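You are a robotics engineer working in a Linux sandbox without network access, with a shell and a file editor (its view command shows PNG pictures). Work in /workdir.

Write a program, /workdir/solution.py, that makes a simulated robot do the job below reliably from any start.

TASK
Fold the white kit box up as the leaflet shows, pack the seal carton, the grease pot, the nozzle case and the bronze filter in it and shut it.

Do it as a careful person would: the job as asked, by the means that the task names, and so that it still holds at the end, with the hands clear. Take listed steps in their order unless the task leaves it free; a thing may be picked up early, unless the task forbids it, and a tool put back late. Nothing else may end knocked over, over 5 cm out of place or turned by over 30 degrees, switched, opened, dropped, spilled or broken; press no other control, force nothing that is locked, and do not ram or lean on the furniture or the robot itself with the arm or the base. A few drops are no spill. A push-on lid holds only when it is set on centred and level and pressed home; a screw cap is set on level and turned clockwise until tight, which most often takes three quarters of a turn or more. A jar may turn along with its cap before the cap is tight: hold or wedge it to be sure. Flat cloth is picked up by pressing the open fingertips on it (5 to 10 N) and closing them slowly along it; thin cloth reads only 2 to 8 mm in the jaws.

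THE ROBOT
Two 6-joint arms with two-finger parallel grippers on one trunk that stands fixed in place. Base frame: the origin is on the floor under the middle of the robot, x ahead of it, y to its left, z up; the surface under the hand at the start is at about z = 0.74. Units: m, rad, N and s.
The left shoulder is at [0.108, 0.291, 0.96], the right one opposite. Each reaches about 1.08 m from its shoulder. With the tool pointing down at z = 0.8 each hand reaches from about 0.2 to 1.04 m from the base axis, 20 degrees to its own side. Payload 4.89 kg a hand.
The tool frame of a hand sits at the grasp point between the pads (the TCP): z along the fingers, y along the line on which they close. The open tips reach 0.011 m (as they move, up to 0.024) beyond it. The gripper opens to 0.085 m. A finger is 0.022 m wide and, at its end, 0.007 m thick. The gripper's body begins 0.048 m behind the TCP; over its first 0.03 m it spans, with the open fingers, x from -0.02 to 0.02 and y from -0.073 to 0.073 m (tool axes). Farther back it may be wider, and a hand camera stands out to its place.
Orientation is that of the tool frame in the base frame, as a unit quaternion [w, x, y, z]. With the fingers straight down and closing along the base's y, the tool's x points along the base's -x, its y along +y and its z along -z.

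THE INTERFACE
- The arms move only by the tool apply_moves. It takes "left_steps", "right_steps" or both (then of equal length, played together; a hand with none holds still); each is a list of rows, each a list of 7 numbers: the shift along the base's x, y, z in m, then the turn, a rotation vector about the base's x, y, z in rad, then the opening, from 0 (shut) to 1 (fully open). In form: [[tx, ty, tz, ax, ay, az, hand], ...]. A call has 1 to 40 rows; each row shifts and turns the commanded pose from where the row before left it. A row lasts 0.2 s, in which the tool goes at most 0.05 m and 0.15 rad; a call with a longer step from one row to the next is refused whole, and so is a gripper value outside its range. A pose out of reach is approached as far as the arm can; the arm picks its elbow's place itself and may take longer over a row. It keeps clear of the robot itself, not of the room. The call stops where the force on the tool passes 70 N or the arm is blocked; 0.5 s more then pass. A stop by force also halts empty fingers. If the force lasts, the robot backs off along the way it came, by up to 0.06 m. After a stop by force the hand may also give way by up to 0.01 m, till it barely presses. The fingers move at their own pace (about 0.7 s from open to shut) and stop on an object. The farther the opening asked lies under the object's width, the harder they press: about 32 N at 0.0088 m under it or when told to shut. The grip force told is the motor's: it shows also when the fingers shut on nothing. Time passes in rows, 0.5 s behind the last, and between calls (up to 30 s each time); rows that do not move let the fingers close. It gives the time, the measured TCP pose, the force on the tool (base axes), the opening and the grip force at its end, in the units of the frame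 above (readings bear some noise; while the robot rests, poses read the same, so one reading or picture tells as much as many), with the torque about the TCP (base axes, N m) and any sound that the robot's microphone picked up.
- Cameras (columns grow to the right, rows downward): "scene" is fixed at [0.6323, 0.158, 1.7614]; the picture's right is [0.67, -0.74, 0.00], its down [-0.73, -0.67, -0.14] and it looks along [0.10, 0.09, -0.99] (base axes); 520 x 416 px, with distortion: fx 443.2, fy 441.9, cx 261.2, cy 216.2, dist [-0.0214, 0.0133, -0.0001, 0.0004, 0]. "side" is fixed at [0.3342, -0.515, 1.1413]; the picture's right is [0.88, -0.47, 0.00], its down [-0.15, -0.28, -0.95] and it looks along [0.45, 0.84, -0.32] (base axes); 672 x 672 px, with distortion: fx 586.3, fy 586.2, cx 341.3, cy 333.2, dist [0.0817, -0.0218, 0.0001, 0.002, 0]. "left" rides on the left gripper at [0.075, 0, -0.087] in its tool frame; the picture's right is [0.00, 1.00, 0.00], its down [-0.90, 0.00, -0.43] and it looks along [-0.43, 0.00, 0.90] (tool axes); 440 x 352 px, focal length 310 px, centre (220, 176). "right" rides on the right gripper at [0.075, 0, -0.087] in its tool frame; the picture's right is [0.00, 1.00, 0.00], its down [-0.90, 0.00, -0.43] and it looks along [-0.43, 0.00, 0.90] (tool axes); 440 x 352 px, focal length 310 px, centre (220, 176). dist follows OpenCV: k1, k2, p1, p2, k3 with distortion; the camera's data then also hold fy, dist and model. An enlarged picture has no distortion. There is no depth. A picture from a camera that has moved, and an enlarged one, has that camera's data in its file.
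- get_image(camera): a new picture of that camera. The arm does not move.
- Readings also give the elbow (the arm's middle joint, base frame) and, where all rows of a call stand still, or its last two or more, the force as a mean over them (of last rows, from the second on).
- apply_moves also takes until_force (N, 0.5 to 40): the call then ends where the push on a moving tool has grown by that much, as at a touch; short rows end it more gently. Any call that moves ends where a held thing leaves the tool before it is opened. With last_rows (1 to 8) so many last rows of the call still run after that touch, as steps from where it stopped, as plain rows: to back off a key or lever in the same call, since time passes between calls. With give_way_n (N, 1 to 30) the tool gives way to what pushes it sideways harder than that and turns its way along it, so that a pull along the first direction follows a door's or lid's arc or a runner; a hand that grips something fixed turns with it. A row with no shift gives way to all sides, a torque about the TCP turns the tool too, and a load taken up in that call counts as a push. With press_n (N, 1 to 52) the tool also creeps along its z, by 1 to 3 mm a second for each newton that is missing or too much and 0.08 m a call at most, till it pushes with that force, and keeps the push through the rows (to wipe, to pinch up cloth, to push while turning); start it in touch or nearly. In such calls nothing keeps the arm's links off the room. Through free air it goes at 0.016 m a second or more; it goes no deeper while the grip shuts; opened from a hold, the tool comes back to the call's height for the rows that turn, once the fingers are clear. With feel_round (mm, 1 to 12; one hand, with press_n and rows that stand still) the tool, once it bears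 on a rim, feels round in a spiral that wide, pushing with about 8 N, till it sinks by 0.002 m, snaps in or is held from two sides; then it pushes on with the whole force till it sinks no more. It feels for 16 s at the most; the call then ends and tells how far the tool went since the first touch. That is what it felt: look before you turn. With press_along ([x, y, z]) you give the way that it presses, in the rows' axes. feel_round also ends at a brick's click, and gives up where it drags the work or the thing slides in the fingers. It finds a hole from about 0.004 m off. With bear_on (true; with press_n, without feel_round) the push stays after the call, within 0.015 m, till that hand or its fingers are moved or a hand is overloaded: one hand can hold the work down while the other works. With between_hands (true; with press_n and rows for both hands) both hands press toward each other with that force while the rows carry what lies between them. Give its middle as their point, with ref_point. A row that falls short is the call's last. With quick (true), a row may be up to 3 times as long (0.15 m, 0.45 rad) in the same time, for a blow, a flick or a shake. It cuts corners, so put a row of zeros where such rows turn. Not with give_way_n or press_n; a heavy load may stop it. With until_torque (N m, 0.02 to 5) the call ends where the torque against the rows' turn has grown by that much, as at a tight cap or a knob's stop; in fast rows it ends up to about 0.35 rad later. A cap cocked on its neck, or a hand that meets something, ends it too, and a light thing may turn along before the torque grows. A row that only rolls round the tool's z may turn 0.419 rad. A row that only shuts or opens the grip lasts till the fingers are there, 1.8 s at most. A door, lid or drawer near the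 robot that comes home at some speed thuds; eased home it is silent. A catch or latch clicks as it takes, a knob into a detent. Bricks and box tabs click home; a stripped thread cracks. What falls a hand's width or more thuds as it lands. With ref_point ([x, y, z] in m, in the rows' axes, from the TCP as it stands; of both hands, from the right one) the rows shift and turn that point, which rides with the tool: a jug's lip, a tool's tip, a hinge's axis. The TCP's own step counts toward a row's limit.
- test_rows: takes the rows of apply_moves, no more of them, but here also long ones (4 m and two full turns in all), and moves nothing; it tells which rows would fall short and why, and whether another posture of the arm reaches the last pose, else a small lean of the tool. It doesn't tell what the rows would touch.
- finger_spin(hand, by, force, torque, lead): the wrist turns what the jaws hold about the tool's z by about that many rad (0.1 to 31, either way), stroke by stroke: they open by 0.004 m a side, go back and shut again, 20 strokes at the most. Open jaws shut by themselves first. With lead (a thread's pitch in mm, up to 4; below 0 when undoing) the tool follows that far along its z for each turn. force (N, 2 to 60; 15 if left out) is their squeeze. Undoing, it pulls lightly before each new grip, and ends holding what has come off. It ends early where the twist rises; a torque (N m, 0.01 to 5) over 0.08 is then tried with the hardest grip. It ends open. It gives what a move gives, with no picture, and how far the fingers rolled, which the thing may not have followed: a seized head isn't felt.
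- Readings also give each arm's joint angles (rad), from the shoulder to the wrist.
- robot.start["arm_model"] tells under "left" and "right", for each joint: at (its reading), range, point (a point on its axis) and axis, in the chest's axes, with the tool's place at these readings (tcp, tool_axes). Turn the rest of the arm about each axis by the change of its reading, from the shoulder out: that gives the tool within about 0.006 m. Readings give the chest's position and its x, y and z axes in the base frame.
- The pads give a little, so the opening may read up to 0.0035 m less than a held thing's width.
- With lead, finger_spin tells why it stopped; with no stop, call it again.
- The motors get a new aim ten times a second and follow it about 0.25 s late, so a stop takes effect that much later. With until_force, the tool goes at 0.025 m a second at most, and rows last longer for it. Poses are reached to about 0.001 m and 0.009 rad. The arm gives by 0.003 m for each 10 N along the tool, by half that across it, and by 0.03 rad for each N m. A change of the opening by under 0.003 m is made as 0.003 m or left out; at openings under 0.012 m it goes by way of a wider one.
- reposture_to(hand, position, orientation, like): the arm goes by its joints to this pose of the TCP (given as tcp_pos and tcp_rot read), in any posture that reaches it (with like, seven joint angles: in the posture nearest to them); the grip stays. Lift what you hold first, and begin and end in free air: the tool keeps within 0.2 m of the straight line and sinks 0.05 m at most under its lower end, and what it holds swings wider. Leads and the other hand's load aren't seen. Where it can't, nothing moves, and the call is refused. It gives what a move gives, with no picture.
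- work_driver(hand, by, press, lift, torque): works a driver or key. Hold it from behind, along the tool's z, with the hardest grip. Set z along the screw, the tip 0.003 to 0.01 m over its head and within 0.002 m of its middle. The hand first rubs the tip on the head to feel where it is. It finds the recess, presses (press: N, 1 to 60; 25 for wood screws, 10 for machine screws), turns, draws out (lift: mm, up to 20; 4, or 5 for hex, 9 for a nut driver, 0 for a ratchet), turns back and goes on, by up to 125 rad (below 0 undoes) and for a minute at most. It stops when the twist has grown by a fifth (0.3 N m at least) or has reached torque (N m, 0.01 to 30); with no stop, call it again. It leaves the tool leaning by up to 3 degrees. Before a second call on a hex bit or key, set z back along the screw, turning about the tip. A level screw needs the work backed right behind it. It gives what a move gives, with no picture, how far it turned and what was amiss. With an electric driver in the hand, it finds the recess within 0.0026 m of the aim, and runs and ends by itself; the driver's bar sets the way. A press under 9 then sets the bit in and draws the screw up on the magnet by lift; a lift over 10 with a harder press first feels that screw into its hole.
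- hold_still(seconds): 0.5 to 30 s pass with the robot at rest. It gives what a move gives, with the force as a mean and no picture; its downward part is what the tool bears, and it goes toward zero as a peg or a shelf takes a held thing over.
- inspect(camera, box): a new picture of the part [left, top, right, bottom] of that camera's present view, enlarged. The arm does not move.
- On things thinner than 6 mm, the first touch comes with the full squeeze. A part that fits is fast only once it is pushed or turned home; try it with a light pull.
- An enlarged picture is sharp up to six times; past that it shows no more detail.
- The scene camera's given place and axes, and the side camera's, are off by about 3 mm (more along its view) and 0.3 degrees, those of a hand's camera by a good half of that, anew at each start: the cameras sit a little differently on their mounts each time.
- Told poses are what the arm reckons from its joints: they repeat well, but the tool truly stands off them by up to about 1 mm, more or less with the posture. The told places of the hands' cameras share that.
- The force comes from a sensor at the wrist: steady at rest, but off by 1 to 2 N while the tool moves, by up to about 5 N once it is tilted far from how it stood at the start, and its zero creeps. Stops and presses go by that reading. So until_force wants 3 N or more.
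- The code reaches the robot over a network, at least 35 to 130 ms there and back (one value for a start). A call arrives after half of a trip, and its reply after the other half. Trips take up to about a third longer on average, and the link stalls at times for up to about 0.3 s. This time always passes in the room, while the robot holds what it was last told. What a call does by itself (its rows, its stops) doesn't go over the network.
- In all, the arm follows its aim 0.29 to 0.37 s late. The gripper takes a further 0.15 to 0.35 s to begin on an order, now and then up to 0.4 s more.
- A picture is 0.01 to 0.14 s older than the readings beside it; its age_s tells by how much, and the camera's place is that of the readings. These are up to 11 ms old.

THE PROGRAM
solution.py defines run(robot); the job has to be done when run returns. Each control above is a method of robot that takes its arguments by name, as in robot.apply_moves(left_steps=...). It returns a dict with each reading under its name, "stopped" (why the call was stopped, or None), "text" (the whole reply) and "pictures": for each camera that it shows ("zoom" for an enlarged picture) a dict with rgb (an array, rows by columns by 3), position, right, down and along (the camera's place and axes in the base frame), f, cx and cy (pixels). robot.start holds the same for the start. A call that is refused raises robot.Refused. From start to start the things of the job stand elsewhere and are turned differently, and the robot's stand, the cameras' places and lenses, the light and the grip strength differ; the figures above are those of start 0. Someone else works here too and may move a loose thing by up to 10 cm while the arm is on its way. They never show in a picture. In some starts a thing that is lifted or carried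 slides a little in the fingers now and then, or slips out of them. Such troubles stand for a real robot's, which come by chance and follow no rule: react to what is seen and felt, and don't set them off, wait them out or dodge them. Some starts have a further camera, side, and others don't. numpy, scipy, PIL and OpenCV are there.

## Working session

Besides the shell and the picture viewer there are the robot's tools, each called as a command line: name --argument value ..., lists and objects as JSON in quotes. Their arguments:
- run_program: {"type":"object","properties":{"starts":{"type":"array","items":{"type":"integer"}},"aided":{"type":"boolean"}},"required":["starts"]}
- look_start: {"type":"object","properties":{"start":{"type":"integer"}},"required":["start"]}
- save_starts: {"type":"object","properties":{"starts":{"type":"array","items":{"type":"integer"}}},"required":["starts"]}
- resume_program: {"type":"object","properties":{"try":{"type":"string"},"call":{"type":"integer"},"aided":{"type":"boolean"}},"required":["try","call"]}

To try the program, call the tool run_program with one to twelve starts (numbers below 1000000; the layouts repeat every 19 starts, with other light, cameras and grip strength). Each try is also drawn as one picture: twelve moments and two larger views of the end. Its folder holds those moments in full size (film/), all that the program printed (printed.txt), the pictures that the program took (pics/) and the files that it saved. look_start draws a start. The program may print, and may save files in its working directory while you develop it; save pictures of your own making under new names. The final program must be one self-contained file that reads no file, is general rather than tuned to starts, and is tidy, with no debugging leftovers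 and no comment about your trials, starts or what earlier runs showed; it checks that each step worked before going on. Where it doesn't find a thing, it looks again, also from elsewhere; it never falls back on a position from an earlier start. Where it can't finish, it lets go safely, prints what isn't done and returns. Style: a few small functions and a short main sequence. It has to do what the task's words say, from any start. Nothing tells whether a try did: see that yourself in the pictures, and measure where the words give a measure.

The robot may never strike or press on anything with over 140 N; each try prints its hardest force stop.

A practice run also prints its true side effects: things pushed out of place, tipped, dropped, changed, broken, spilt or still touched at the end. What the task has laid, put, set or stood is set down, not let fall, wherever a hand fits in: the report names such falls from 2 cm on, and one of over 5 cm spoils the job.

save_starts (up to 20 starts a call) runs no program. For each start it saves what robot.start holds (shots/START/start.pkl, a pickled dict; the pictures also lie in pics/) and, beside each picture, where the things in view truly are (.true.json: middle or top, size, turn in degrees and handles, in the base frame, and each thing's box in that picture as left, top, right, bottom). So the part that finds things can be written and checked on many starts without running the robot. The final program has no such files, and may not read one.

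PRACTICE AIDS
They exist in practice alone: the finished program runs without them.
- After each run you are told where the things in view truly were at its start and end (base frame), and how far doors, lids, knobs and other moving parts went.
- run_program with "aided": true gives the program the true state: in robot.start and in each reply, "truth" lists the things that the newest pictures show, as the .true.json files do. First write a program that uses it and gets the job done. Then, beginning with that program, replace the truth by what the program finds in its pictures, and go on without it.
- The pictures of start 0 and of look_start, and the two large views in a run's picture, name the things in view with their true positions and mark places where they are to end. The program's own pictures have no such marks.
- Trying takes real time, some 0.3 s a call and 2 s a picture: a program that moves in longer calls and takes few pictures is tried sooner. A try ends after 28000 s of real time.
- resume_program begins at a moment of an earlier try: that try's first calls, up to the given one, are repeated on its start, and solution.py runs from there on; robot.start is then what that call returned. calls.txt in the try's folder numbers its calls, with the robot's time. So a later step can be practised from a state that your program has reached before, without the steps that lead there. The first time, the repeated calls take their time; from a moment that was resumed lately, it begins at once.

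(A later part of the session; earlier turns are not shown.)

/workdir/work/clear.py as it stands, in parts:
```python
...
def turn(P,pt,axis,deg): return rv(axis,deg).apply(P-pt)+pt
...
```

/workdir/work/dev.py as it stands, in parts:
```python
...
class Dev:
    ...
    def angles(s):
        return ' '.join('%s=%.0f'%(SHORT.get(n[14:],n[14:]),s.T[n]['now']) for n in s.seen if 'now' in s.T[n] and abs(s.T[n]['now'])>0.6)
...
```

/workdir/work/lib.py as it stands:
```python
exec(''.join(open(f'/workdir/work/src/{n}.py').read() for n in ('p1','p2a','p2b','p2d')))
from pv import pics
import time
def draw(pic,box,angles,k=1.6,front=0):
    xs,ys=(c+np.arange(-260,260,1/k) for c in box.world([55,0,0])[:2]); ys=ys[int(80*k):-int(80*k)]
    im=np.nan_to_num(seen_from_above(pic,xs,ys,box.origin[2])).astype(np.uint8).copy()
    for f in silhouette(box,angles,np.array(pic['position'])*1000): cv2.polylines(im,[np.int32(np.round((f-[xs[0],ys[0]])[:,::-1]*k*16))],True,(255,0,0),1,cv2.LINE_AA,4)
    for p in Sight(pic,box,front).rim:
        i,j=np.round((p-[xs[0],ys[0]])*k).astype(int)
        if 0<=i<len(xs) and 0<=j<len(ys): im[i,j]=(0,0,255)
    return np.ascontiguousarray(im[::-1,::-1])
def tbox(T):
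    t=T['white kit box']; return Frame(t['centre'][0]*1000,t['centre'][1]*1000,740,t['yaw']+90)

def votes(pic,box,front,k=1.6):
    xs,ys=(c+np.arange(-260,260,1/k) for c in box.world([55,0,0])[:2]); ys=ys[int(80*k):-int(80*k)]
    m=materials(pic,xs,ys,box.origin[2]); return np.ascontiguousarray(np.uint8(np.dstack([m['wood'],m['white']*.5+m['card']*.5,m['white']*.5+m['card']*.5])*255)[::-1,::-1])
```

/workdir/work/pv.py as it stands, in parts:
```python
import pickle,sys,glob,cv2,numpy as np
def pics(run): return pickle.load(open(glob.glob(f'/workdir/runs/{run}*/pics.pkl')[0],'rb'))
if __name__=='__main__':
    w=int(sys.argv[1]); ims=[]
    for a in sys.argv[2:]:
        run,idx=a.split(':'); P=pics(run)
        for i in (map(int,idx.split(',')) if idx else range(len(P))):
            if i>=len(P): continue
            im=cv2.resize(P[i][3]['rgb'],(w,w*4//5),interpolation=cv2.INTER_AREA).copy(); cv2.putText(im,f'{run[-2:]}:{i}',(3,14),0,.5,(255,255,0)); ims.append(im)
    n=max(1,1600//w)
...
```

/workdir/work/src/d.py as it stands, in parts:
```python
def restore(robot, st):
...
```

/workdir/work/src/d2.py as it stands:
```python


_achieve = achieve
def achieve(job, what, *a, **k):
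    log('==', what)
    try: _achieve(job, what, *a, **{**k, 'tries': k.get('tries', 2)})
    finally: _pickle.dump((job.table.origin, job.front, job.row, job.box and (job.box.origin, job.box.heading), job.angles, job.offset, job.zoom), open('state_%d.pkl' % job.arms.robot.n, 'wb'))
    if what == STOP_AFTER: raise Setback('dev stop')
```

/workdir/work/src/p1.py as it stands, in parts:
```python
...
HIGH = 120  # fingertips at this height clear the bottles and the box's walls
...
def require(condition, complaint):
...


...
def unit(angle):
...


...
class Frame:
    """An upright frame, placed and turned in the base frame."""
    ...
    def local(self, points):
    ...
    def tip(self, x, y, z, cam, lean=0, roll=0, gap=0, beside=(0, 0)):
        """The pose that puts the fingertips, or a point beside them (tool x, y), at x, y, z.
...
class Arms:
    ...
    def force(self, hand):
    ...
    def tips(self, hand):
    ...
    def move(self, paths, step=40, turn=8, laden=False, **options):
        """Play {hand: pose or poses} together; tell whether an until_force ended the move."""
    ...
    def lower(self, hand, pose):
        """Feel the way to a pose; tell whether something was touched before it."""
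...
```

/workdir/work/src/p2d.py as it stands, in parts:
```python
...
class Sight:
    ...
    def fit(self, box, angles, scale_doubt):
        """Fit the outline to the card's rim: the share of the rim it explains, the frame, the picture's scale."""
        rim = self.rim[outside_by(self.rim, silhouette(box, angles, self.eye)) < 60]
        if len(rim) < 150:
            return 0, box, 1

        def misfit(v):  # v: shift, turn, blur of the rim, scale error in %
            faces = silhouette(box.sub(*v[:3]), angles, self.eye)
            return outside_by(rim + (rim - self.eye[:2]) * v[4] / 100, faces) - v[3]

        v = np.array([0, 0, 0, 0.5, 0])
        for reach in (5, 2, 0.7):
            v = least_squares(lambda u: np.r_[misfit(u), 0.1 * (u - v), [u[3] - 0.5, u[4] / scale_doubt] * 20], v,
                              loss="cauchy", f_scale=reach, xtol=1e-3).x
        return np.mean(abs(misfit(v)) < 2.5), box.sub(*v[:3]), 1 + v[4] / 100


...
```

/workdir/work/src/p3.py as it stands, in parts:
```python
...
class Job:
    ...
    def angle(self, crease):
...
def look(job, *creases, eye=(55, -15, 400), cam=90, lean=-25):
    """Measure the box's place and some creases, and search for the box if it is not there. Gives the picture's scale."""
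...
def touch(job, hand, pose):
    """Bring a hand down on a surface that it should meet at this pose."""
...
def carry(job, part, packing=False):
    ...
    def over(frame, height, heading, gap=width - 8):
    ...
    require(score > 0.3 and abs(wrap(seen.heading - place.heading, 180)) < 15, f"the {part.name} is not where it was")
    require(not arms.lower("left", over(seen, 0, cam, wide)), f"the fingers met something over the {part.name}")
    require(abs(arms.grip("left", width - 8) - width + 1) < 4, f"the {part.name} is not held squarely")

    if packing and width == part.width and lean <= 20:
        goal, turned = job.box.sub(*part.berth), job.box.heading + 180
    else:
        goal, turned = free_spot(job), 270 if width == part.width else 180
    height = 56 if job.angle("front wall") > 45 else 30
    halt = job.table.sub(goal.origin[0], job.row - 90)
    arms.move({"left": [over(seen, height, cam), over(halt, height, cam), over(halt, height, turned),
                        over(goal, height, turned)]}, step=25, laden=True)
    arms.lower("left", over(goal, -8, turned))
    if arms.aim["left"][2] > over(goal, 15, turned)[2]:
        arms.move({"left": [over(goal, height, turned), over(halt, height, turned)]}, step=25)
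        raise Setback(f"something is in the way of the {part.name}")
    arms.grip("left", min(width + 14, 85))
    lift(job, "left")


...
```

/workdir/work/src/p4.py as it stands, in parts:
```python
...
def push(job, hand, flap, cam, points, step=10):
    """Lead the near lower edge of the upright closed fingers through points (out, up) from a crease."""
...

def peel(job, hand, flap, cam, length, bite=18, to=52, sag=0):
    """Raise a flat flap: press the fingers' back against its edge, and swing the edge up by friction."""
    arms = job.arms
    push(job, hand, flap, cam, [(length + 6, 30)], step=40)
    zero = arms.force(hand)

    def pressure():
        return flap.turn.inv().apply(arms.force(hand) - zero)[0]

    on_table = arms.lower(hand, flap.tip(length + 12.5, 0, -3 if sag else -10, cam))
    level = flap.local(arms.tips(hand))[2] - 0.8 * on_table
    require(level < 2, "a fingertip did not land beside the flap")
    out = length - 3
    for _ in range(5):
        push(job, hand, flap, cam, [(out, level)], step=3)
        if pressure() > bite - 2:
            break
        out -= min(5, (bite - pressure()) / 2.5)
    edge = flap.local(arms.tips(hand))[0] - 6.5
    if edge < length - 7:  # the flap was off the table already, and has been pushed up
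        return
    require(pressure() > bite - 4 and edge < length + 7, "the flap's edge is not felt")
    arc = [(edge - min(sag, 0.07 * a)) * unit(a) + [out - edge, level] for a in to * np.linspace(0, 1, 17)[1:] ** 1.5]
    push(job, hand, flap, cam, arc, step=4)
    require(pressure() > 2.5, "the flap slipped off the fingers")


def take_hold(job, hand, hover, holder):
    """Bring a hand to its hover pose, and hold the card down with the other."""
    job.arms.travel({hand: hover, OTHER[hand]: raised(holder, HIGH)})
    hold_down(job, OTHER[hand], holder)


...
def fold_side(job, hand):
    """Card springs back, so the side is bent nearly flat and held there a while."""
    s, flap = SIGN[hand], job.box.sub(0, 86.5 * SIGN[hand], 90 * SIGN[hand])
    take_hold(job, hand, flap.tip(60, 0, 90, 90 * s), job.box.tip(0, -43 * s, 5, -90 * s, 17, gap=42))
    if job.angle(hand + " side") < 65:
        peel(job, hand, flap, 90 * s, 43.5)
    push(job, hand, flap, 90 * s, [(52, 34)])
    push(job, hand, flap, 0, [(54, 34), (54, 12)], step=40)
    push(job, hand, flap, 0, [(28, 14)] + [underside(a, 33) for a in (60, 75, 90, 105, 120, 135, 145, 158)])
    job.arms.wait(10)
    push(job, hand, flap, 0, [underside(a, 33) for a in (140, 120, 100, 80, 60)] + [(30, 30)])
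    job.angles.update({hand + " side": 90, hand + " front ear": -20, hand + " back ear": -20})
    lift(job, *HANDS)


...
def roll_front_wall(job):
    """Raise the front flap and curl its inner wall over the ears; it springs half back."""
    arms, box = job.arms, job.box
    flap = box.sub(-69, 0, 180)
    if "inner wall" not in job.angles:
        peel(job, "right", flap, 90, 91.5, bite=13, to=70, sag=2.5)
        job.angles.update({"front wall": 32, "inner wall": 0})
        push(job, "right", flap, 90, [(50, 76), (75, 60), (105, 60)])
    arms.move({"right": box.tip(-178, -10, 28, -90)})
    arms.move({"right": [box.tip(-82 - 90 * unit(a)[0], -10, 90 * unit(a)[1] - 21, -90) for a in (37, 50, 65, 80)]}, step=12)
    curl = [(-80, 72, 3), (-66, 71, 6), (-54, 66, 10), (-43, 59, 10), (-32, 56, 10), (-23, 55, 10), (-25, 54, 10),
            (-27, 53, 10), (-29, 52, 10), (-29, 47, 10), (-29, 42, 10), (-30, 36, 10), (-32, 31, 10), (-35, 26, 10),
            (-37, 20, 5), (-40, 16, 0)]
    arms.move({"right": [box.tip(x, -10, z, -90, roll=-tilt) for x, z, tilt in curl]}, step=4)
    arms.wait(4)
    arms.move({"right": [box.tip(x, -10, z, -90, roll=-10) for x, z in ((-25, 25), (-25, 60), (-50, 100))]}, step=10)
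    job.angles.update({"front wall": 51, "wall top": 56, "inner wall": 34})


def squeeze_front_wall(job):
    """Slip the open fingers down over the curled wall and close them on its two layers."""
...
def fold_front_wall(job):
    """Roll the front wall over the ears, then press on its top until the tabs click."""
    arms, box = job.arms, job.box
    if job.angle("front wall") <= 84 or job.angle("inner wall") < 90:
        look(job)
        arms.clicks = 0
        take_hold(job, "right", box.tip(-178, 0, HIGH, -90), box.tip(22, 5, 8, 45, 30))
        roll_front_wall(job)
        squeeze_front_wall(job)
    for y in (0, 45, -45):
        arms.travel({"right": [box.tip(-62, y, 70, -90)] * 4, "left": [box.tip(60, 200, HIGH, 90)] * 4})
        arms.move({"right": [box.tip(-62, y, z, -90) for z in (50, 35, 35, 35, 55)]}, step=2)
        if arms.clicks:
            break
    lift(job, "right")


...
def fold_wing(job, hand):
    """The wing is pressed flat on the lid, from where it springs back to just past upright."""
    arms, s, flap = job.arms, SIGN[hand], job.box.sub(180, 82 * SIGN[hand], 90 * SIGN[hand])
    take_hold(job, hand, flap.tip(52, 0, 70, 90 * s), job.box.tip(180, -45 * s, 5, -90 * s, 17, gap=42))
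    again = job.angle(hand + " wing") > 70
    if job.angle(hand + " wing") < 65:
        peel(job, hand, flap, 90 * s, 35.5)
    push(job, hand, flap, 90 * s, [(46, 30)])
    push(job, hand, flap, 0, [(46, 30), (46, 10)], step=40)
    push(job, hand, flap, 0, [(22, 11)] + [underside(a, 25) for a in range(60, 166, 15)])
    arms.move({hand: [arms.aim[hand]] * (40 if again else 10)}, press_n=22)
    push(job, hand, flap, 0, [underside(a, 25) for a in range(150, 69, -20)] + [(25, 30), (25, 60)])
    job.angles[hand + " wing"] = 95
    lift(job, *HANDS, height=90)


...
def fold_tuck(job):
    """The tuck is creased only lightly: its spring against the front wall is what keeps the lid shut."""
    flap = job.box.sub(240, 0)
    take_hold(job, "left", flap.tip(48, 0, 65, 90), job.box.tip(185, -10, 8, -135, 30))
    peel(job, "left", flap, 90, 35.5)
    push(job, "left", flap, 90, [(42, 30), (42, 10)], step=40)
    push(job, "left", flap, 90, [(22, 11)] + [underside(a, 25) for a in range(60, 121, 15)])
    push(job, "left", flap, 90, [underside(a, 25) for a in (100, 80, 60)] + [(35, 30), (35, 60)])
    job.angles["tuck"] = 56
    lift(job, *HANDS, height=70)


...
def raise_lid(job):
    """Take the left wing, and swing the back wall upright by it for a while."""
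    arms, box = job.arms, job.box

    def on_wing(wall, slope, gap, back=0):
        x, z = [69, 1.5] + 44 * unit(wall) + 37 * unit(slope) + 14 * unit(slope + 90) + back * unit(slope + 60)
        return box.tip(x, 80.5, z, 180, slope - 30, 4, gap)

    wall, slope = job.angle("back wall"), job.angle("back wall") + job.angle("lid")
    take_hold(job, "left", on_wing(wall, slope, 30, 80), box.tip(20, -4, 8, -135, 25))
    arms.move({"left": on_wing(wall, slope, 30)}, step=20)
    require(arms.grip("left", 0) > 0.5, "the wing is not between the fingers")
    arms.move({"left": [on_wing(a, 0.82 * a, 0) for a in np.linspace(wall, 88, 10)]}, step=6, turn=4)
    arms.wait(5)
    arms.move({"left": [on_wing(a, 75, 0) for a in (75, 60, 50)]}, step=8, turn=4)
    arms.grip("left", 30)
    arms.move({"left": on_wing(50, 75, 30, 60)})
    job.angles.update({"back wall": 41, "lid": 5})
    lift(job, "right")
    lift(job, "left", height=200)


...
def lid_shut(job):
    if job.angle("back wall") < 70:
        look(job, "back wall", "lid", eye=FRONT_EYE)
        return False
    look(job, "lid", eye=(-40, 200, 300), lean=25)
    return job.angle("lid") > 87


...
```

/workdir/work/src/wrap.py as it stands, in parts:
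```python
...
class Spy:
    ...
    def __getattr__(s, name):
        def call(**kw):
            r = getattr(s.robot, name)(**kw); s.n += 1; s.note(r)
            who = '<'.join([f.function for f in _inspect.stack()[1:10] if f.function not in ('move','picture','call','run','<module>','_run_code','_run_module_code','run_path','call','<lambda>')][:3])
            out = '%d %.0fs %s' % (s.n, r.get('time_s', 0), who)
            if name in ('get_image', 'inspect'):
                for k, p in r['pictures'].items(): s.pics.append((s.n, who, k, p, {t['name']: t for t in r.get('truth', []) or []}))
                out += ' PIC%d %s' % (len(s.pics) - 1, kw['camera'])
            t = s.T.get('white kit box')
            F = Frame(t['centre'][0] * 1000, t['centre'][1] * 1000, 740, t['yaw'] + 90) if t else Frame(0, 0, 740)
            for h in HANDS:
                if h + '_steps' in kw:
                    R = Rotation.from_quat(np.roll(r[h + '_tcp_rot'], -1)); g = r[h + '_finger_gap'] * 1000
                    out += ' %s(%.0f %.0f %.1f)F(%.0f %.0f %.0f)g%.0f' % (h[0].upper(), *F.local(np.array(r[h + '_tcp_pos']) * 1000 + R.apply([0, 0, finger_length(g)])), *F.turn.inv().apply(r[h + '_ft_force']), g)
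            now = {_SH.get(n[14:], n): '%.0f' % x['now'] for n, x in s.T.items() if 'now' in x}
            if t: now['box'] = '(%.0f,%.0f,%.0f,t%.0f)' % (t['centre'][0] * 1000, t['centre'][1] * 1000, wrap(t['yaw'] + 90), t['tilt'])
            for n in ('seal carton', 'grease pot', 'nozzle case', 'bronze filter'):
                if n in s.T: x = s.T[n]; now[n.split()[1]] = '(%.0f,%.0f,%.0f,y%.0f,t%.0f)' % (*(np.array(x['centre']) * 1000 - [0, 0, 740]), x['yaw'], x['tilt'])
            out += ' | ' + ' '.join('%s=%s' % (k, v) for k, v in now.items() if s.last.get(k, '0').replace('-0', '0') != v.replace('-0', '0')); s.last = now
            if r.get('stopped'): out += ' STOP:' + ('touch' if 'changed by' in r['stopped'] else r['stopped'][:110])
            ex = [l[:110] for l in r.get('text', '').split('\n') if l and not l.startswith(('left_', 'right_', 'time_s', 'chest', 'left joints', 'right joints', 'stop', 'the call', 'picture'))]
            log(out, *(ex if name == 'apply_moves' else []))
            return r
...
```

resume_program --try "057_start22" --call 191 --aided true

```text
start 22: the program ran to its end; ended at 476 s after 10 calls; force stops 0; side effects: kit box is still touched; kit box inner is still touched; picture: runs/058_start22/film.png
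truly, at the start (base frame, m): white kit box middle [0.559, 0.115, 0.741], turned -75.0 degrees; seal carton middle [0.511, 0.366, 0.749], turned 91.0 degrees; white kit box inside top [0.561, 0.116, 0.743], turned -75.0 degrees; grease pot middle [0.409, 0.296, 0.75], turned -128.0 degrees; nozzle case middle [0.596, -0.065, 0.749], turned -88.0 degrees; bronze filter middle [0.529, -0.059, 0.751], turned 28.0 degrees; black caddy middle [0.585, -0.24, 0.753], turned 0.0 degrees; white kit box right side middle [0.587, 0.011, 0.741], turned to 0.0 degrees (shut 90.0, open 0.0); blue flush bottle middle [0.403, -0.124, 0.782], turned 22.0 degrees; green primer bottle middle [0.403, -0.182, 0.777], turned 22.0 degrees; white kit box right back ear middle [0.674, 0.034, 0.741], turned to 0.0 degrees (shut 90.0, open 0.0); white kit box right front ear middle [0.497, -0.012, 0.741], turned to -0.0 degrees (shut 90.0, open 0.0); yellow oil bottle middle [0.403, -0.24, 0.779], turned 22.0 degrees; white kit box right lid wing middle [0.757, 0.066, 0.741], turned to 0.0 degrees (shut 90.0, open 0.0); white kit box left side middle [0.532, 0.22, 0.741], turned to 0.0 degrees (shut 90.0, open 0.0); white kit box left back ear middle [0.62, 0.243, 0.741], turned to 0.0 degrees (shut 90.0, open 0.0)
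truly, at the end (base frame, m): white kit box middle [0.498, 0.17, 0.741], turned -89.0 degrees; seal carton middle [0.395, 0.404, 0.749], turned 90.0 degrees; white kit box inside top [0.499, 0.17, 0.743], turned -89.0 degrees; grease pot middle [0.478, 0.407, 0.75], turned -83.0 degrees; nozzle case middle [0.632, 0.405, 0.749], turned -90.0 degrees; bronze filter middle [0.558, 0.408, 0.751], turned 89.0 degrees; white kit box inner wall middle [0.357, 0.168, 0.741], turned to -0.1 degrees (shut 90.0, open 0.0); white kit box wall top middle [0.382, 0.168, 0.742], turned to -0.0 degrees (shut 90.0, open 0.0); white kit box left back ear middle [0.564, 0.232, 0.762], turned to 86.3 degrees (shut 90.0, open 0.0); white kit box back wall middle [0.588, 0.171, 0.741], turned to 0.2 degrees (shut 90.0, open 0.0); white kit box front wall middle [0.407, 0.168, 0.741], turned to -0.0 degrees (shut 90.0, open 0.0); white kit box left side middle [0.496, 0.256, 0.763], turned to 90.8 degrees (shut 90.0, open 0.0); white kit box right back ear middle [0.565, 0.108, 0.764], turned to 87.5 degrees (shut 90.0, open 0.0); white kit box right side middle [0.499, 0.082, 0.763], turned to 87.3 degrees (shut 90.0, open 0.0); white kit box left front ear middle [0.43, 0.228, 0.763], turned to 86.7 degrees (shut 90.0, open 0.0); white kit box right front ear middle [0.431, 0.108, 0.764], turned to 87.1 degrees (shut 90.0, open 0.0)
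truly, parts that move: white kit box right side turns from 90 (shut) to 0 (open) degrees: 0 at the start, 0 to 146.4 on the way, 87.3 at the end; white kit box right back ear turns from 90 (shut) to 0 (open) degrees: 0 at the start, -27.9 to 170 on the way, 87.5 at the end; white kit box right front ear turns from 90 (shut) to 0 (open) degrees: -0 at the start, -27.9 to 169.4 on the way, 87.1 at the end; white kit box right lid wing turns from 90 (shut) to 0 (open) degrees: 0 at the start, 0 to 0 on the way, 0 at the end; white kit box left side turns from 90 (shut) to 0 (open) degrees: 0 at the start, -0.1 to 152.2 on the way, 90.8 at the end; white kit box left back ear turns from 90 (shut) to 0 (open) degrees: 0 at the start, -50.9 to 168.3 on the way, 86.3 at the end; white kit box left front ear turns from 90 (shut) to 0 (open) degrees: -0 at the start, -51 to 168.3 on the way, 86.7 at the end; white kit box front wall turns from 90 (shut) to 0 (open) degrees: -0 at the start, -0 to 0.1 on the way, -0 at the end
```

```bash
cd /workdir; cut -c1-120 runs/058_start22/log.txt; python3 work/pv.py 400 058:; W=130 work/lg 057_start22 "grip<squeeze_front_wall R(-65" 100 | grep -v "push<peel\|push<fold\|hold_down" | head -32
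```

```text
1 471s push<dev<_run_module_as_main R(-170 -0 -2.8)F(-0 1 1)g0 | LBE=86 LS=91 RBE=88 RS=87 LFE=87 RFE=87 box=(497,170,1,
2 0s dev<_run_module_as_main PIC0 right | 
3 0s dev<_run_module_as_main PIC1 right | 
4 472s push<dev<_run_module_as_main R(-169 -0 -3.1)F(-0 1 0)g0 | 
5 473s push<dev<_run_module_as_main R(-168 -0 -2.9)F(-0 1 1)g0 | 
6 474s push<dev<_run_module_as_main R(-166 -0 -2.8)F(-0 1 1)g0 | 
7 475s push<dev<_run_module_as_main R(-165 -0 -2.5)F(-3 2 0)g0 | 
8 0s dev<_run_module_as_main PIC2 right | 
9 0s dev<_run_module_as_main PIC3 right | 
10 476s push<dev<_run_module_as_main R(-166 -0 -2.5)F(-4 1 3)g0 | box=(498,170,1,t0)
231 563s grip<squeeze_front_wall R(-65 -11 3.8)F(-0 1 1)g30 | WT=76 IW=102 box=(500,170,1,t0)
233 568s travel L(59 199 120.5)F(1 -1 -0)g0 R(-64 -0 69.6)F(0 0 0)g0 | 
234 574s fold_front_wall R(-63 0 55.1)F(-0 0 0)g0 | FW=89 WT=89 IW=90 heard: click, click
   fit 0.99 (500.1 170.7 0.92) {'front wall': 88}
== fold the right wing up
   fit 0.99 (500.7 170.7 0.89) {'right wing': 4}
245 603s lower<peel<fold_wing R(180 -130 -0.2)F(0 1 2)g0 |  STOP:touch
254 623s fold_wing R(179 -72 5.0)F(-5 -3 22)g0 | RW=172
   fit 0.98 (502.1 171.1 1.42) {'right wing': 97}
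== fold the left wing up
   fit 0.97 (502.1 171.0 1.56) {'left wing': 0}
267 658s lower<peel<fold_wing L(180 129 -0.5)F(2 0 2)g0 | box=(502,171,2,t0) STOP:touch
275 676s fold_wing L(181 72 4.8)F(-2 -1 22)g0 | LW=172
   fit 0.95 (502.8 170.2 1.52) {'left wing': 97}
== fold the tuck up
   fit 0.77 (502.8 170.2 1.41) {'tuck': -2}
288 713s lower<peel<fold_tuck L(289 2 -0.7)F(1 -0 2)g0 |  STOP:touch
   fit 0.77 (502.9 169.9 1.58) {'tuck': 54}
== raise the lid
   fit 0.98 (502.3 170.6 1.39) {'back wall': 0, 'lid': 0}
305 756s raise_lid L(149 82 16.3)F(1 -0 2)g30 | 
306 758s grip<raise_lid L(149 83 15.3)F(-0 2 2)g3 | LW=94
307 764s raise_lid L(69 81 83.7)F(6 1 -7)g4 | RBE=89 LBE=89 LW=93 BW=87 LID=-14 box=(503,171,1,t0)
308 770s wait<raise_lid | BW=86 box=(502,171,1,t0)
309 771s raise_lid L(90 81 75.8)F(-3 3 2)g4 | RBE=88 LBE=87 BW=55 LID=20 box=(503,171,1,t0)
310 774s grip<raise_lid L(89 81 77.3)F(1 -0 0)g30 | LBE=86 BW=41
311 775s raise_lid L(49 80 117.0)F(1 0 0)g30 | 
   fit 0.94 (503.7 171.3 0.94) {'back wall': 42, 'lid': 5}
== pack the nozzle case
   fit 0.98 (502.7 171.5 1.00) {'back wall': 41, 'lid': 7}
   grasp nozzle case [633. 405.] 92 [[0.73, 272.0, 0.0, 26.0], [0.78, 92.0, 0.0, 26.0]]
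324 804s travel<carry<pack L(134 231 58.2)F(1 0 1)g50 | 
```

View /workdir/work/a.png

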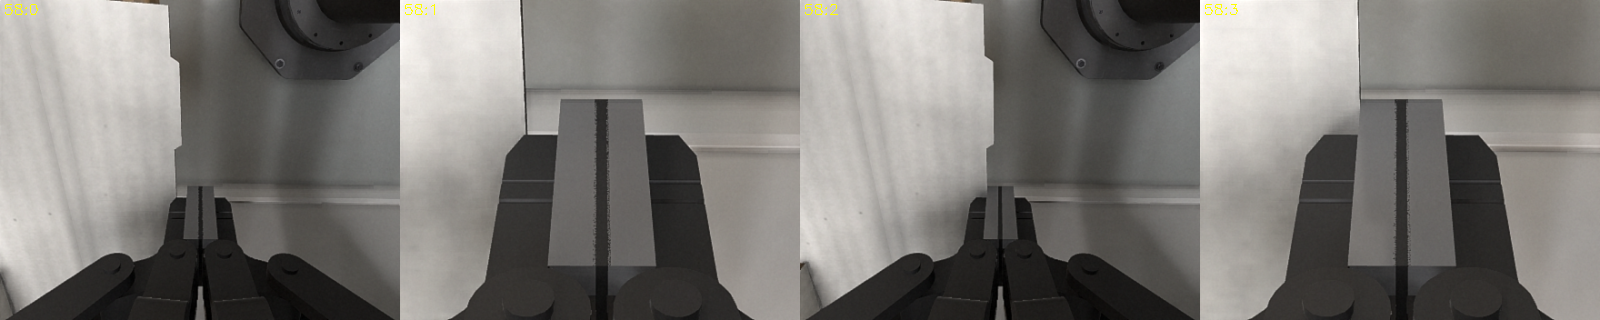

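```bash
cd /workdir; W=175 work/lg 057_start22 "== pack the nozzle" 100 | grep -v "travel<carry\|grip<carry" | tail -52; cat > work/t1.py <<'E'
exec(open('lib.py').read())
P=pics('057_start22'); ims=[]
A={'right side':90,'left side':90,'right front ear':86,'right back ear':86,'left front ear':86,'left back ear':86,'front wall':90,'wall top':90,'inner wall':90,'left wing':97,'right wing':97,'tuck':54}
p=[p for p in P if 'tuck_up' in p[1]][1]; ims.append(draw(p[3],Frame(502.9,170,740,1.5),A,1.2,344))
p=[p for p in P if 'lid_shut' in p[1]]
ims.append(draw(p[0][3],Frame(502.9,171,740,1),{**A,'back wall':41,'lid':6},1.2,344))
ims.append(draw(p[1][3],Frame(503,171,740,1),{**A,'back wall':90,'lid':90,'tuck':90},1.2,344))
cv2.imwrite('a.png',np.hstack(ims)[...,::-1])
E
cd work; python3 t1.py
```

```text
== pack the nozzle case
   fit 0.98 (502.7 171.5 1.00) {'back wall': 41, 'lid': 7}
   grasp nozzle case [633. 405.] 92 [[0.73, 272.0, 0.0, 26.0], [0.78, 92.0, 0.0, 26.0]]
   hover 0.96 [1. 2.] 0
326 810s lower<carry<pack L(136 233 10.6)F(0 0 0)g50 | 
328 818s carry<pack L(-10 -38 63.0)F(0 1 0)g26 | case=(493,133,64,y-179,t0)
329 824s lower<carry<pack L(-10 -38 10.3)F(1 -0 1)g26 | case=(493,133,12,y-179,t0) STOP:touch
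   fit 0.97 (502.4 171.7 1.10) {'back wall': 40, 'lid': 7}
== pack the bronze filter
   fit 0.97 (503.0 171.4 1.21) {'back wall': 39, 'lid': 8}
   grasp bronze filter [559. 409.] 0 [[0.0, 225.0, 0.0, 29.0], [0.01, 210.0, 0.0, 29.0]]
   hover 0.93 [-2. -3.] 0
350 870s lower<carry<pack L(59 234 9.4)F(0 -0 1)g53 | 
352 876s carry<pack L(42 -37 61.7)F(1 1 -0)g30 | filter=(548,135,67,y45,t0)
353 881s lower<carry<pack L(43 -37 8.8)F(1 0 1)g30 | filter=(548,135,14,y45,t0) STOP:touch
   fit 0.98 (502.4 171.9 1.15) {'back wall': 39, 'lid': 8}
== pack the seal carton
   fit 0.98 (502.4 171.7 1.21) {'back wall': 39, 'lid': 8}
   grasp seal carton [392. 404.] 92 [[1.12, 272.0, 0.0, 40.0], [1.17, 92.0, 0.0, 40.0]]
   hover 0.96 [4. 1.] -4
374 928s lower<carry<pack L(-103 236 11.2)F(0 0 1)g64 | 
376 936s carry<pack L(-14 34 62.0)F(1 1 0)g39 | carton=(488,205,65,y1,t0)
377 941s lower<carry<pack L(-15 35 9.0)F(1 0 1)g39 | carton=(487,205,12,y1,t0) STOP:touch
   fit 0.97 (502.4 171.4 1.23) {'back wall': 39, 'lid': 8}
== pack the grease pot
   fit 0.99 (502.4 171.5 1.14) {'back wall': 39, 'lid': 9}
   grasp grease pot [478. 408.] 0 [[0.0, 225.0, 0.0, 38.0], [0.01, 210.0, 0.0, 38.0]]
   hover 0.99 [ 0. -2.] 0
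398 986s lower<carry<pack L(-21 236 10.3)F(0 -0 0)g62 | 
400 993s carry<pack L(38 35 62.3)F(0 1 -0)g39 | pot=(540,206,66,y-127,t0)
401 998s lower<carry<pack L(38 35 9.3)F(0 -0 1)g39 | pot=(540,206,13,y-127,t0) STOP:touch
   fit 0.97 (502.9 171.8 0.92) {'back wall': 39, 'lid': 9}
== shut the lid
   fit 0.98 (502.8 171.9 1.02) {'back wall': 39, 'lid': 9}
414 1024s travel<shut_lid L(251 1 199.0)F(0 0 0)g0 R(-74 1 95.5)F(-1 -1 0)g0 | 
415 1025s touch<shut_lid R(-73 1 68.2)F(-1 -1 1)g0 | 
417 1029s shut_lid L(244 1 90.2)F(0 0 1)g0 R(-73 1 42.3)F(-3 -6 20)g0 | 
418 1037s shut_lid L(52 1 57.5)F(1 -2 5)g0 | RBE=90 LBE=90 FW=90 BW=91 LID=59 TK=53 carton=(488,206,12,y1,t0) pot=(540,207,13,y-127,t0) case=(493,134,12,y-179,t0)
419 1039s shut_lid L(67 1 46.1)F(-1 1 22)g0 | FW=89 BW=89 LID=69
420 1041s shut_lid R(-74 1 45.4)F(-1 -0 0)g0 | RBE=89 LBE=89 BW=88 LID=70 TK=51 pot=(541,207,13,y-127,t0)
421 1042s travel<shut_lid R(-86 1 95.3)F(-1 -1 -0)g0 | 
422 1046s shut_lid R(-60 1 68.8)F(-7 1 2)g0 | BW=85 LID=75 TK=102 pot=(540,206,13,y-127,t0) case=(493,133,12,y-179,t0)
423 1049s shut_lid L(68 1 45.3)F(4 -1 18)g0 R(-62 1 50.6)F(-6 0 1)g0 | BW=86 LID=83 TK=112 box=(504,171,1,t0) pot=(541,207,13,y-127,t0) case=(494,134,12,y-179,t0) filter=(549,
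424 1050s shut_lid L(68 1 45.7)F(6 -1 25)g0 | case=(494,133,12,y-179,t0)
425 1052s shut_lid R(-109 0 114.6)F(-1 -1 -0)g0 | RW=95 BW=87 LID=85 TK=91 box=(503,171,1,t0)
426 1054s shut_lid L(68 1 44.9)F(3 0 22)g0 | LID=91 TK=88 pot=(540,207,13,y-127,t0) case=(493,133,12,y-179,t0)
427 1056s shut_lid R(-34 0 69.6)F(-1 -1 0)g0 | carton=(487,206,12,y1,t0) filter=(548,135,14,y45,t0)
428 1058s shut_lid R(-34 0 51.1)F(-1 -0 1)g0 | LID=93 TK=86
429 1061s shut_lid L(100 2 140.7)F(-0 1 0)g0 | 
   fit 0.87 (504.7 174.7 1.00) {'lid': 89}
PRINT The box is folded, packed and shut.
433 1070s travel L(-50 190 220.8)F(-0 -0 0)g0 R(-59 -390 220.7)F(-1 -0 0)g0 | 
```

View /workdir/work/a.png

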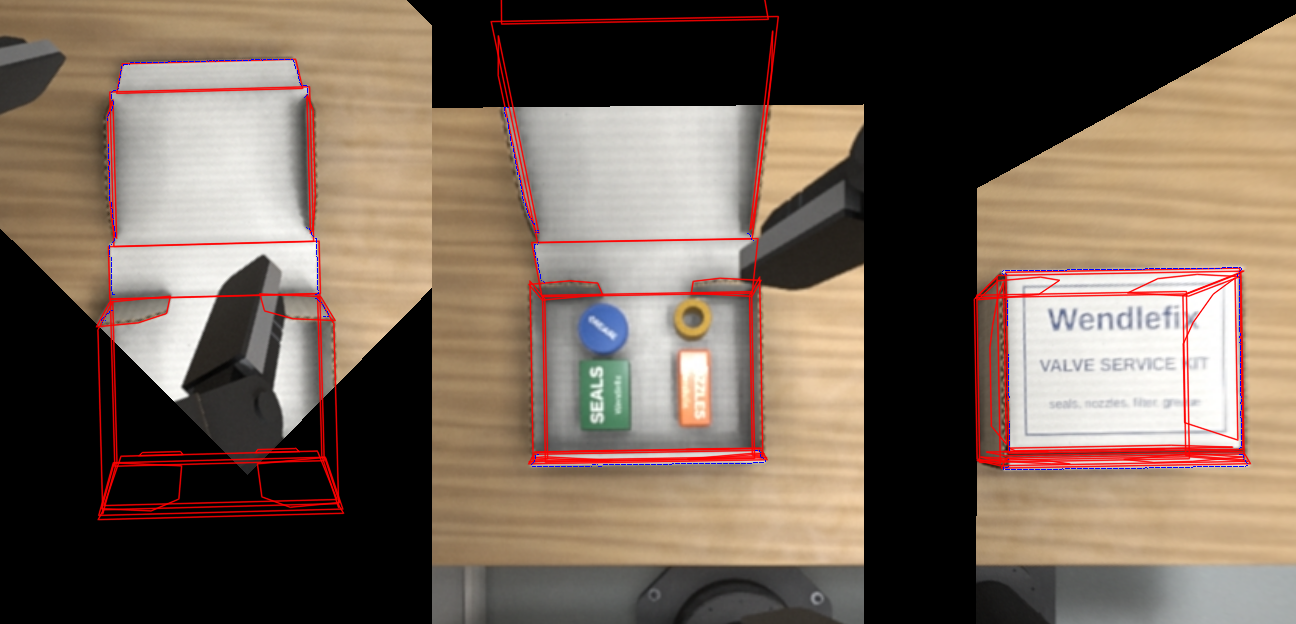

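```bash
cd /workdir/work/src; python3 - <<'E'
def sub(f,a,b):
    s=open(f).read(); assert s.count(a)==1,(f,a,s.count(a)); open(f,'w').write(s.replace(a,b))
s=open('p4.py').read()
i=s.index('def peel'); j=s.index('def take_hold')
s=s[:i]+'''def peel(job, hand, flap, cam, length, bite=18, to=52, sag=0, level=None):
    """Raise a flat flap: press the fingers' back against its edge, and swing the edge up by friction.

    The fingertips rest on the table, or keep the given level beside a flap that overhangs it.
    """
    arms = job.arms
    push(job, hand, flap, cam, [(length + 8, 20)], step=40)
    zero = arms.force(hand)

    def pressure():
        return flap.turn.inv().apply(arms.force(hand) - zero)[0]

    touched = arms.lower(hand, flap.tip(length + 14.5, 0, -10 if level is None else level, cam))
    if touched:
        level = flap.local(arms.tips(hand))[2] - 0.8
    require(level is not None and level < 2, "a fingertip did not land beside the flap")
    out = length - 3
    for _ in range(5):
        push(job, hand, flap, cam, [(out, level)], step=3)
        if pressure() > bite - 2:
            break
        out -= min(5, (bite - pressure()) / 2.5)
    edge = flap.local(arms.tips(hand))[0] - 6.5
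    if edge > length - 7:  # else the flap was off the table already
        require(pressure() > bite - 4 and edge < length + 7, "the flap's edge is not felt")
        arc = [(edge - min(sag, 0.07 * a)) * unit(a) + [out - edge, level] for a in to * np.linspace(0, 1, 17)[1:] ** 1.5]
        push(job, hand, flap, cam, arc, step=4)
        require(pressure() > 2.5, "the flap slipped off the fingers")
        level = arc[-1][1]
    push(job, hand, flap, cam, [(length + 10, level), (length + 10, max(level, 30))])


'''+s[j:]
open('p4.py','w').write(s)
sub('p4.py','''    push(job, hand, flap, 90 * s, [(52, 34)])
''','')
sub('p4.py','''    push(job, hand, flap, 90 * s, [(46, 30)])
''','')
sub('p4.py','''    push(job, "left", flap, 90, [(42, 30), (42, 10)], step=40)
    push(job, "left", flap, 90, [(22, 11)]''','''    push(job, "left", flap, 90, [(44, 10), (22, 11)]''')
sub('p4.py','''    flap = box.sub(-69, 0, 180)
    if "inner wall" not in job.angles:
        peel(job, "right", flap, 90, 91.5, bite=13, to=70, sag=2.5)
        job.angles.update({"front wall": 32, "inner wall": 0})
        push(job, "right", flap, 90, [(50, 76), (75, 60), (105, 60)])
''','''    take_hold(job, "right", box.tip(-66, -112, HIGH, -90), box.tip(22, 5, 8, 45, 30))
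    touch(job, "right", box.tip(-66, -112, 0, -90))
    level = box.local(arms.tips("right"))[2] - 0.8
    arms.move({"right": [box.tip(x, y, z, -90) for x, y, z in ((-66, -112, 20), (-180, -112, 20), (-180, 0, 20))]})
    peel(job, "right", box.sub(-69, 0, 180), 90, 91.5, bite=13, to=70, sag=2.5, level=level)
''')
sub('p4.py','''        take_hold(job, "right", box.tip(-178, 0, HIGH, -90), box.tip(22, 5, 8, 45, 30))
''','')
sub('p4.py','''    arms, box = job.arms, job.box
    if job.angle("front wall") <= 84 or job.angle("inner wall") < 90:
        look(job)
        arms.clicks = 0
        roll_front_wall(job)
        squeeze_front_wall(job)
''','''    if job.angle("front wall") <= 84 or job.angle("inner wall") < 90:
        look(job)
        job.arms.clicks = 0
        roll_front_wall(job)
        squeeze_front_wall(job)
    arms, box = job.arms, job.box
''')
sub('p4.py','back * unit(slope + 60)','back * unit(slope + 85)')
sub('p4.py','slope - 30, 4, gap','slope - 20, 4, gap')
sub('p4.py','on_wing(wall, slope, 30, 80)','on_wing(wall, slope, 30, 60)')
sub('p4.py','on_wing(a, 75, 0) for a in (75, 60, 50)','on_wing(a, 71, 0) for a in (75, 60, 50)')
sub('p4.py','on_wing(50, 75, 30, 60)','on_wing(50, 71, 30, 60)')
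sub('p4.py','eye=(-40, 200, 300), lean=25','eye=(-40, 220, 280), lean=15')
sub('p2d.py','abs(misfit(v)) < 2.5','abs(misfit(v)) < 3.5')
sub('p3.py','''    height = 56 if job.angle("front wall") > 45 else 30
    halt = job.table.sub(goal.origin[0], job.row - 90)
    arms.move({"left": [over(seen, height, cam), over(halt, height, cam), over(halt, height, turned),
                        over(goal, height, turned)]}, step=25, laden=True)''','''    height = 52 if packing else 30
    low = 30 if seen.origin[1] > job.row - 90 else height
    halt = job.table.sub(goal.origin[0], job.row - 90)
    arms.move({"left": [over(seen, low, cam), over(halt, low, cam), over(halt, low, turned),
                        over(halt, height, turned), over(goal, height, turned)]}, step=25, laden=True)''')
sub('wrap.py',"ex = [l[:110]","ex = [l[:160]")
E
(cat d2.py; echo 'STOP_AFTER = ""') > d.py; ../mk.sh d.py; grep -n "class Frame" -A3 p1.py | head -2
```

```text
62:class Frame:
63-    """An upright frame, placed and turned in the base frame."""
```

run_program --starts '[19,35,26]' --aided true

```text
start 19: the program ran to its end; ended at 1110 s after 438 calls; force stops 0; side effects: none; picture: runs/059_start19/film.png
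truly, at the start (base frame, m): white kit box middle [0.767, 0.197, 0.741], turned -105.0 degrees; seal carton middle [0.62, 0.364, 0.749], turned 58.0 degrees; white kit box inside top [0.769, 0.197, 0.743], turned -105.0 degrees; grease pot middle [0.652, 0.436, 0.75], turned 3.0 degrees; nozzle case middle [0.678, 0.017, 0.749], turned -26.0 degrees; bronze filter middle [0.843, 0.004, 0.751], turned 7.0 degrees; green primer bottle middle [0.603, -0.132, 0.777], turned 22.0 degrees; blue flush bottle middle [0.603, -0.074, 0.782], turned 22.0 degrees; yellow oil bottle middle [0.603, -0.19, 0.779], turned 22.0 degrees; purple threadlocker bottle middle [0.603, -0.248, 0.775], turned 22.0 degrees; red sealant bottle middle [0.603, -0.306, 0.775], turned 22.0 degrees; black caddy middle [0.785, -0.19, 0.753], turned 0.0 degrees; white kit box right front ear middle [0.649, 0.118, 0.741], turned to -0.0 degrees (shut 90.0, open 0.0); white kit box right side middle [0.739, 0.093, 0.741], turned to 0.0 degrees (shut 90.0, open 0.0); white kit box inner wall middle [0.632, 0.234, 0.741], turned to 0.0 degrees (shut 90.0, open 0.0); white kit box left front ear middle [0.706, 0.326, 0.741], turned to -0.0 degrees (shut 90.0, open 0.0)
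truly, at the end (base frame, m): white kit box middle [0.642, 0.173, 0.741], turned -91.0 degrees; seal carton middle [0.624, 0.204, 0.752], turned 1.0 degrees; white kit box inside top [0.644, 0.172, 0.743], turned -91.0 degrees; grease pot middle [0.679, 0.204, 0.753], turned -43.0 degrees; nozzle case middle [0.628, 0.133, 0.752], turned -1.0 degrees; bronze filter middle [0.684, 0.133, 0.754], turned 28.0 degrees; yellow oil bottle middle [0.603, -0.19, 0.779], turned 22.0 degrees; purple threadlocker bottle middle [0.603, -0.248, 0.775], turned 22.0 degrees; red sealant bottle middle [0.603, -0.306, 0.775], turned 22.0 degrees; green primer bottle middle [0.603, -0.132, 0.777], turned 22.0 degrees; white kit box left front ear middle [0.577, 0.233, 0.763], turned to 89.5 degrees (shut 90.0, open 0.0); blue flush bottle middle [0.603, -0.074, 0.782], turned 22.0 degrees; white kit box wall top middle [0.576, 0.174, 0.784], turned to 91.7 degrees (shut 90.0, open 0.0); white kit box left side middle [0.643, 0.259, 0.763], turned to 89.7 degrees (shut 90.0, open 0.0); white kit box front wall middle [0.573, 0.174, 0.763], turned to 89.3 degrees (shut 90.0, open 0.0); white kit box inner wall middle [0.58, 0.174, 0.763], turned to 87.3 degrees (shut 90.0, open 0.0)
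truly, parts that move: white kit box right front ear turns from 90 (shut) to 0 (open) degrees: -0 at the start, -34.3 to 169.6 on the way, 89.5 at the end; white kit box right side turns from 90 (shut) to 0 (open) degrees: 0 at the start, 0 to 148 on the way, 89.4 at the end; white kit box inner wall turns from 90 (shut) to 0 (open) degrees: 0 at the start, -1.7 to 102.7 on the way, 87.3 at the end; white kit box left front ear turns from 90 (shut) to 0 (open) degrees: -0 at the start, -44.6 to 168.1 on the way, 89.5 at the end; white kit box wall top turns from 90 (shut) to 0 (open) degrees: -0 at the start, -0.9 to 97.7 on the way, 91.7 at the end; white kit box front wall turns from 90 (shut) to 0 (open) degrees: -0 at the start, -0.1 to 89.9 on the way, 89.3 at the end; white kit box left side turns from 90 (shut) to 0 (open) degrees: 0 at the start, 0 to 150.5 on the way, 89.7 at the end; white kit box left back ear turns from 90 (shut) to 0 (open) degrees: 0 at the start, -44.6 to 167.7 on the way, 86.4 at the end
Trouble (lock the front wall): the flap slipped off the fingers.
Trouble (shut the lid): a pose is out of reach.
Not done: a pose is out of reach, and all that follows it.

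start 35: the program ran to its end; ended at 661 s after 259 calls; force stops 0; side effects: none; picture: runs/059_start35/film.png
truly, at the start (base frame, m): white kit box middle [0.658, 0.165, 0.741], turned -81.0 degrees; seal carton middle [0.609, 0.364, 0.749], turned 140.0 degrees; white kit box inside top [0.659, 0.165, 0.743], turned -81.0 degrees; grease pot middle [0.787, 0.354, 0.75], turned 123.0 degrees; nozzle case middle [0.74, -0.039, 0.749], turned -138.0 degrees; bronze filter middle [0.874, -0.071, 0.751], turned 142.0 degrees; blue flush bottle middle [0.603, -0.124, 0.782], turned 22.0 degrees; green primer bottle middle [0.603, -0.182, 0.777], turned 22.0 degrees; yellow oil bottle middle [0.603, -0.24, 0.779], turned 22.0 degrees; white kit box right front ear middle [0.583, 0.043, 0.741], turned to -0.0 degrees (shut 90.0, open 0.0); purple threadlocker bottle middle [0.603, -0.298, 0.775], turned 22.0 degrees; white kit box right side middle [0.675, 0.058, 0.741], turned to 0.0 degrees (shut 90.0, open 0.0); white kit box left side middle [0.64, 0.271, 0.741], turned to 0.0 degrees (shut 90.0, open 0.0); black caddy middle [0.785, -0.24, 0.753], turned 0.0 degrees; red sealant bottle middle [0.603, -0.356, 0.775], turned 22.0 degrees; white kit box left front ear middle [0.548, 0.256, 0.741], turned to -0.0 degrees (shut 90.0, open 0.0)
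truly, at the end (base frame, m): white kit box middle [0.639, 0.178, 0.742], turned -84.0 degrees; seal carton middle [0.688, 0.404, 0.749], turned -90.0 degrees; white kit box inside top [0.64, 0.179, 0.743], turned -84.0 degrees; grease pot middle [0.596, 0.408, 0.75], turned 168.0 degrees; nozzle case middle [0.774, 0.405, 0.749], turned -90.0 degrees; bronze filter middle [0.857, 0.406, 0.751], turned -83.0 degrees; yellow oil bottle middle [0.603, -0.24, 0.779], turned 22.0 degrees; green primer bottle middle [0.603, -0.182, 0.777], turned 22.0 degrees; purple threadlocker bottle middle [0.603, -0.298, 0.775], turned 22.0 degrees; blue flush bottle middle [0.603, -0.124, 0.782], turned 22.0 degrees; white kit box left front ear middle [0.567, 0.23, 0.763], turned to 89.5 degrees (shut 90.0, open 0.0); red sealant bottle middle [0.603, -0.356, 0.775], turned 22.0 degrees; white kit box left side middle [0.629, 0.264, 0.763], turned to 89.9 degrees (shut 90.0, open 0.0); white kit box wall top middle [0.573, 0.171, 0.784], turned to 93.7 degrees (shut 90.0, open 0.0); white kit box front wall middle [0.57, 0.171, 0.763], turned to 89.3 degrees (shut 90.0, open 0.0); white kit box inner wall middle [0.577, 0.172, 0.763], turned to 85.4 degrees (shut 90.0, open 0.0)
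truly, parts that move: white kit box right front ear turns from 90 (shut) to 0 (open) degrees: -0 at the start, -43.1 to 170.7 on the way, 89.5 at the end; white kit box right side turns from 90 (shut) to 0 (open) degrees: 0 at the start, 0 to 150.1 on the way, 89.8 at the end; white kit box left side turns from 90 (shut) to 0 (open) degrees: 0 at the start, 0 to 151.1 on the way, 89.9 at the end; white kit box left front ear turns from 90 (shut) to 0 (open) degrees: -0 at the start, -46.9 to 168.9 on the way, 89.5 at the end; white kit box inner wall turns from 90 (shut) to 0 (open) degrees: -0 at the start, -0.6 to 109.4 on the way, 85.4 at the end; white kit box wall top turns from 90 (shut) to 0 (open) degrees: -0 at the start, -0.9 to 97.6 on the way, 93.7 at the end; white kit box front wall turns from 90 (shut) to 0 (open) degrees: -0 at the start, -0.1 to 89.9 on the way, 89.3 at the end; white kit box left back ear turns from 90 (shut) to 0 (open) degrees: 0 at the start, -46.8 to 167.9 on the way, 90 at the end
Trouble (set the parts aside): the grease pot is not held squarely.
Trouble (fold the right wing up): a pose is out of reach.
Not done: a pose is out of reach, and all that follows it.

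start 26: the program ran to its end; ended at 353 s after 159 calls; force stops 0; side effects: none; picture: runs/059_start26/film.png
truly, at the start (base frame, m): white kit box middle [0.647, 0.076, 0.741], turned -101.0 degrees; seal carton middle [0.645, 0.393, 0.749], turned -2.0 degrees; white kit box inside top [0.649, 0.076, 0.743], turned -101.0 degrees; grease pot middle [0.7, 0.288, 0.75], turned 132.0 degrees; nozzle case middle [0.506, -0.065, 0.749], turned -21.0 degrees; bronze filter middle [0.76, -0.071, 0.753], turned 65.0 degrees; blue flush bottle middle [0.503, -0.124, 0.782], turned 22.0 degrees; green primer bottle middle [0.503, -0.182, 0.777], turned 22.0 degrees; yellow oil bottle middle [0.503, -0.24, 0.779], turned 22.0 degrees; white kit box left front ear middle [0.577, 0.2, 0.741], turned to 0.0 degrees (shut 90.0, open 0.0); white kit box right front ear middle [0.535, -0.012, 0.741], turned to -0.0 degrees (shut 90.0, open 0.0); white kit box right side middle [0.626, -0.03, 0.741], turned to 0.0 degrees (shut 90.0, open 0.0); purple threadlocker bottle middle [0.503, -0.298, 0.775], turned 22.0 degrees; black caddy middle [0.685, -0.24, 0.753], turned 0.0 degrees; white kit box left side middle [0.668, 0.182, 0.741], turned to 0.0 degrees (shut 90.0, open 0.0); white kit box right back ear middle [0.714, -0.048, 0.742], turned to 0.0 degrees (shut 90.0, open 0.0)
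truly, at the end (base frame, m): white kit box middle [0.565, 0.152, 0.742], turned -90.0 degrees; seal carton middle [0.645, 0.393, 0.749], turned -2.0 degrees; white kit box inside top [0.567, 0.152, 0.743], turned -90.0 degrees; grease pot middle [0.492, 0.412, 0.75], turned 177.0 degrees; nozzle case middle [0.731, 0.414, 0.749], turned -91.0 degrees; bronze filter middle [0.81, 0.414, 0.751], turned 112.0 degrees; yellow oil bottle middle [0.503, -0.24, 0.779], turned 22.0 degrees; green primer bottle middle [0.503, -0.182, 0.777], turned 22.0 degrees; purple threadlocker bottle middle [0.503, -0.298, 0.775], turned 22.0 degrees; blue flush bottle middle [0.503, -0.124, 0.782], turned 22.0 degrees; red sealant bottle middle [0.503, -0.356, 0.775], turned 22.0 degrees; white kit box left front ear middle [0.473, 0.261, 0.742], turned to 0.7 degrees (shut 90.0, open 0.0); white kit box left side middle [0.566, 0.26, 0.742], turned to -0.0 degrees (shut 90.0, open 0.0); black caddy middle [0.685, -0.24, 0.753], turned 0.0 degrees; white kit box wall top middle [0.45, 0.153, 0.742], turned to 0.0 degrees (shut 90.0, open 0.0); white kit box inner wall middle [0.425, 0.153, 0.742], turned to 0.0 degrees (shut 90.0, open 0.0)
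truly, parts that move: white kit box left front ear turns from 90 (shut) to 0 (open) degrees: 0 at the start, 0 to 0.7 on the way, 0.7 at the end; white kit box right front ear turns from 90 (shut) to 0 (open) degrees: -0 at the start, -0 to 0.3 on the way, 0.3 at the end; white kit box right side turns from 90 (shut) to 0 (open) degrees: 0 at the start, 0 to 0.2 on the way, 0.2 at the end; white kit box left side turns from 90 (shut) to 0 (open) degrees: 0 at the start, -0.1 to 0 on the way, -0 at the end; white kit box right back ear turns from 90 (shut) to 0 (open) degrees: 0 at the start, 0 to 0.5 on the way, 0.5 at the end; white kit box inner wall turns from 90 (shut) to 0 (open) degrees: 0 at the start, 0 to 0 on the way, 0 at the end; white kit box wall top turns from 90 (shut) to 0 (open) degrees: 0 at the start, 0 to 0 on the way, 0 at the end; white kit box front wall turns from 90 (shut) to 0 (open) degrees: -0 at the start, -0 to 0.2 on the way, 0.2 at the end
Trouble (fold the left side up): the box does not look as it should.
Trouble (fold the left side up): the box does not look as it should.
Trouble (fold the left side up): the box does not look as it should.
Not done: fold the left side up, and all that follows it.
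```

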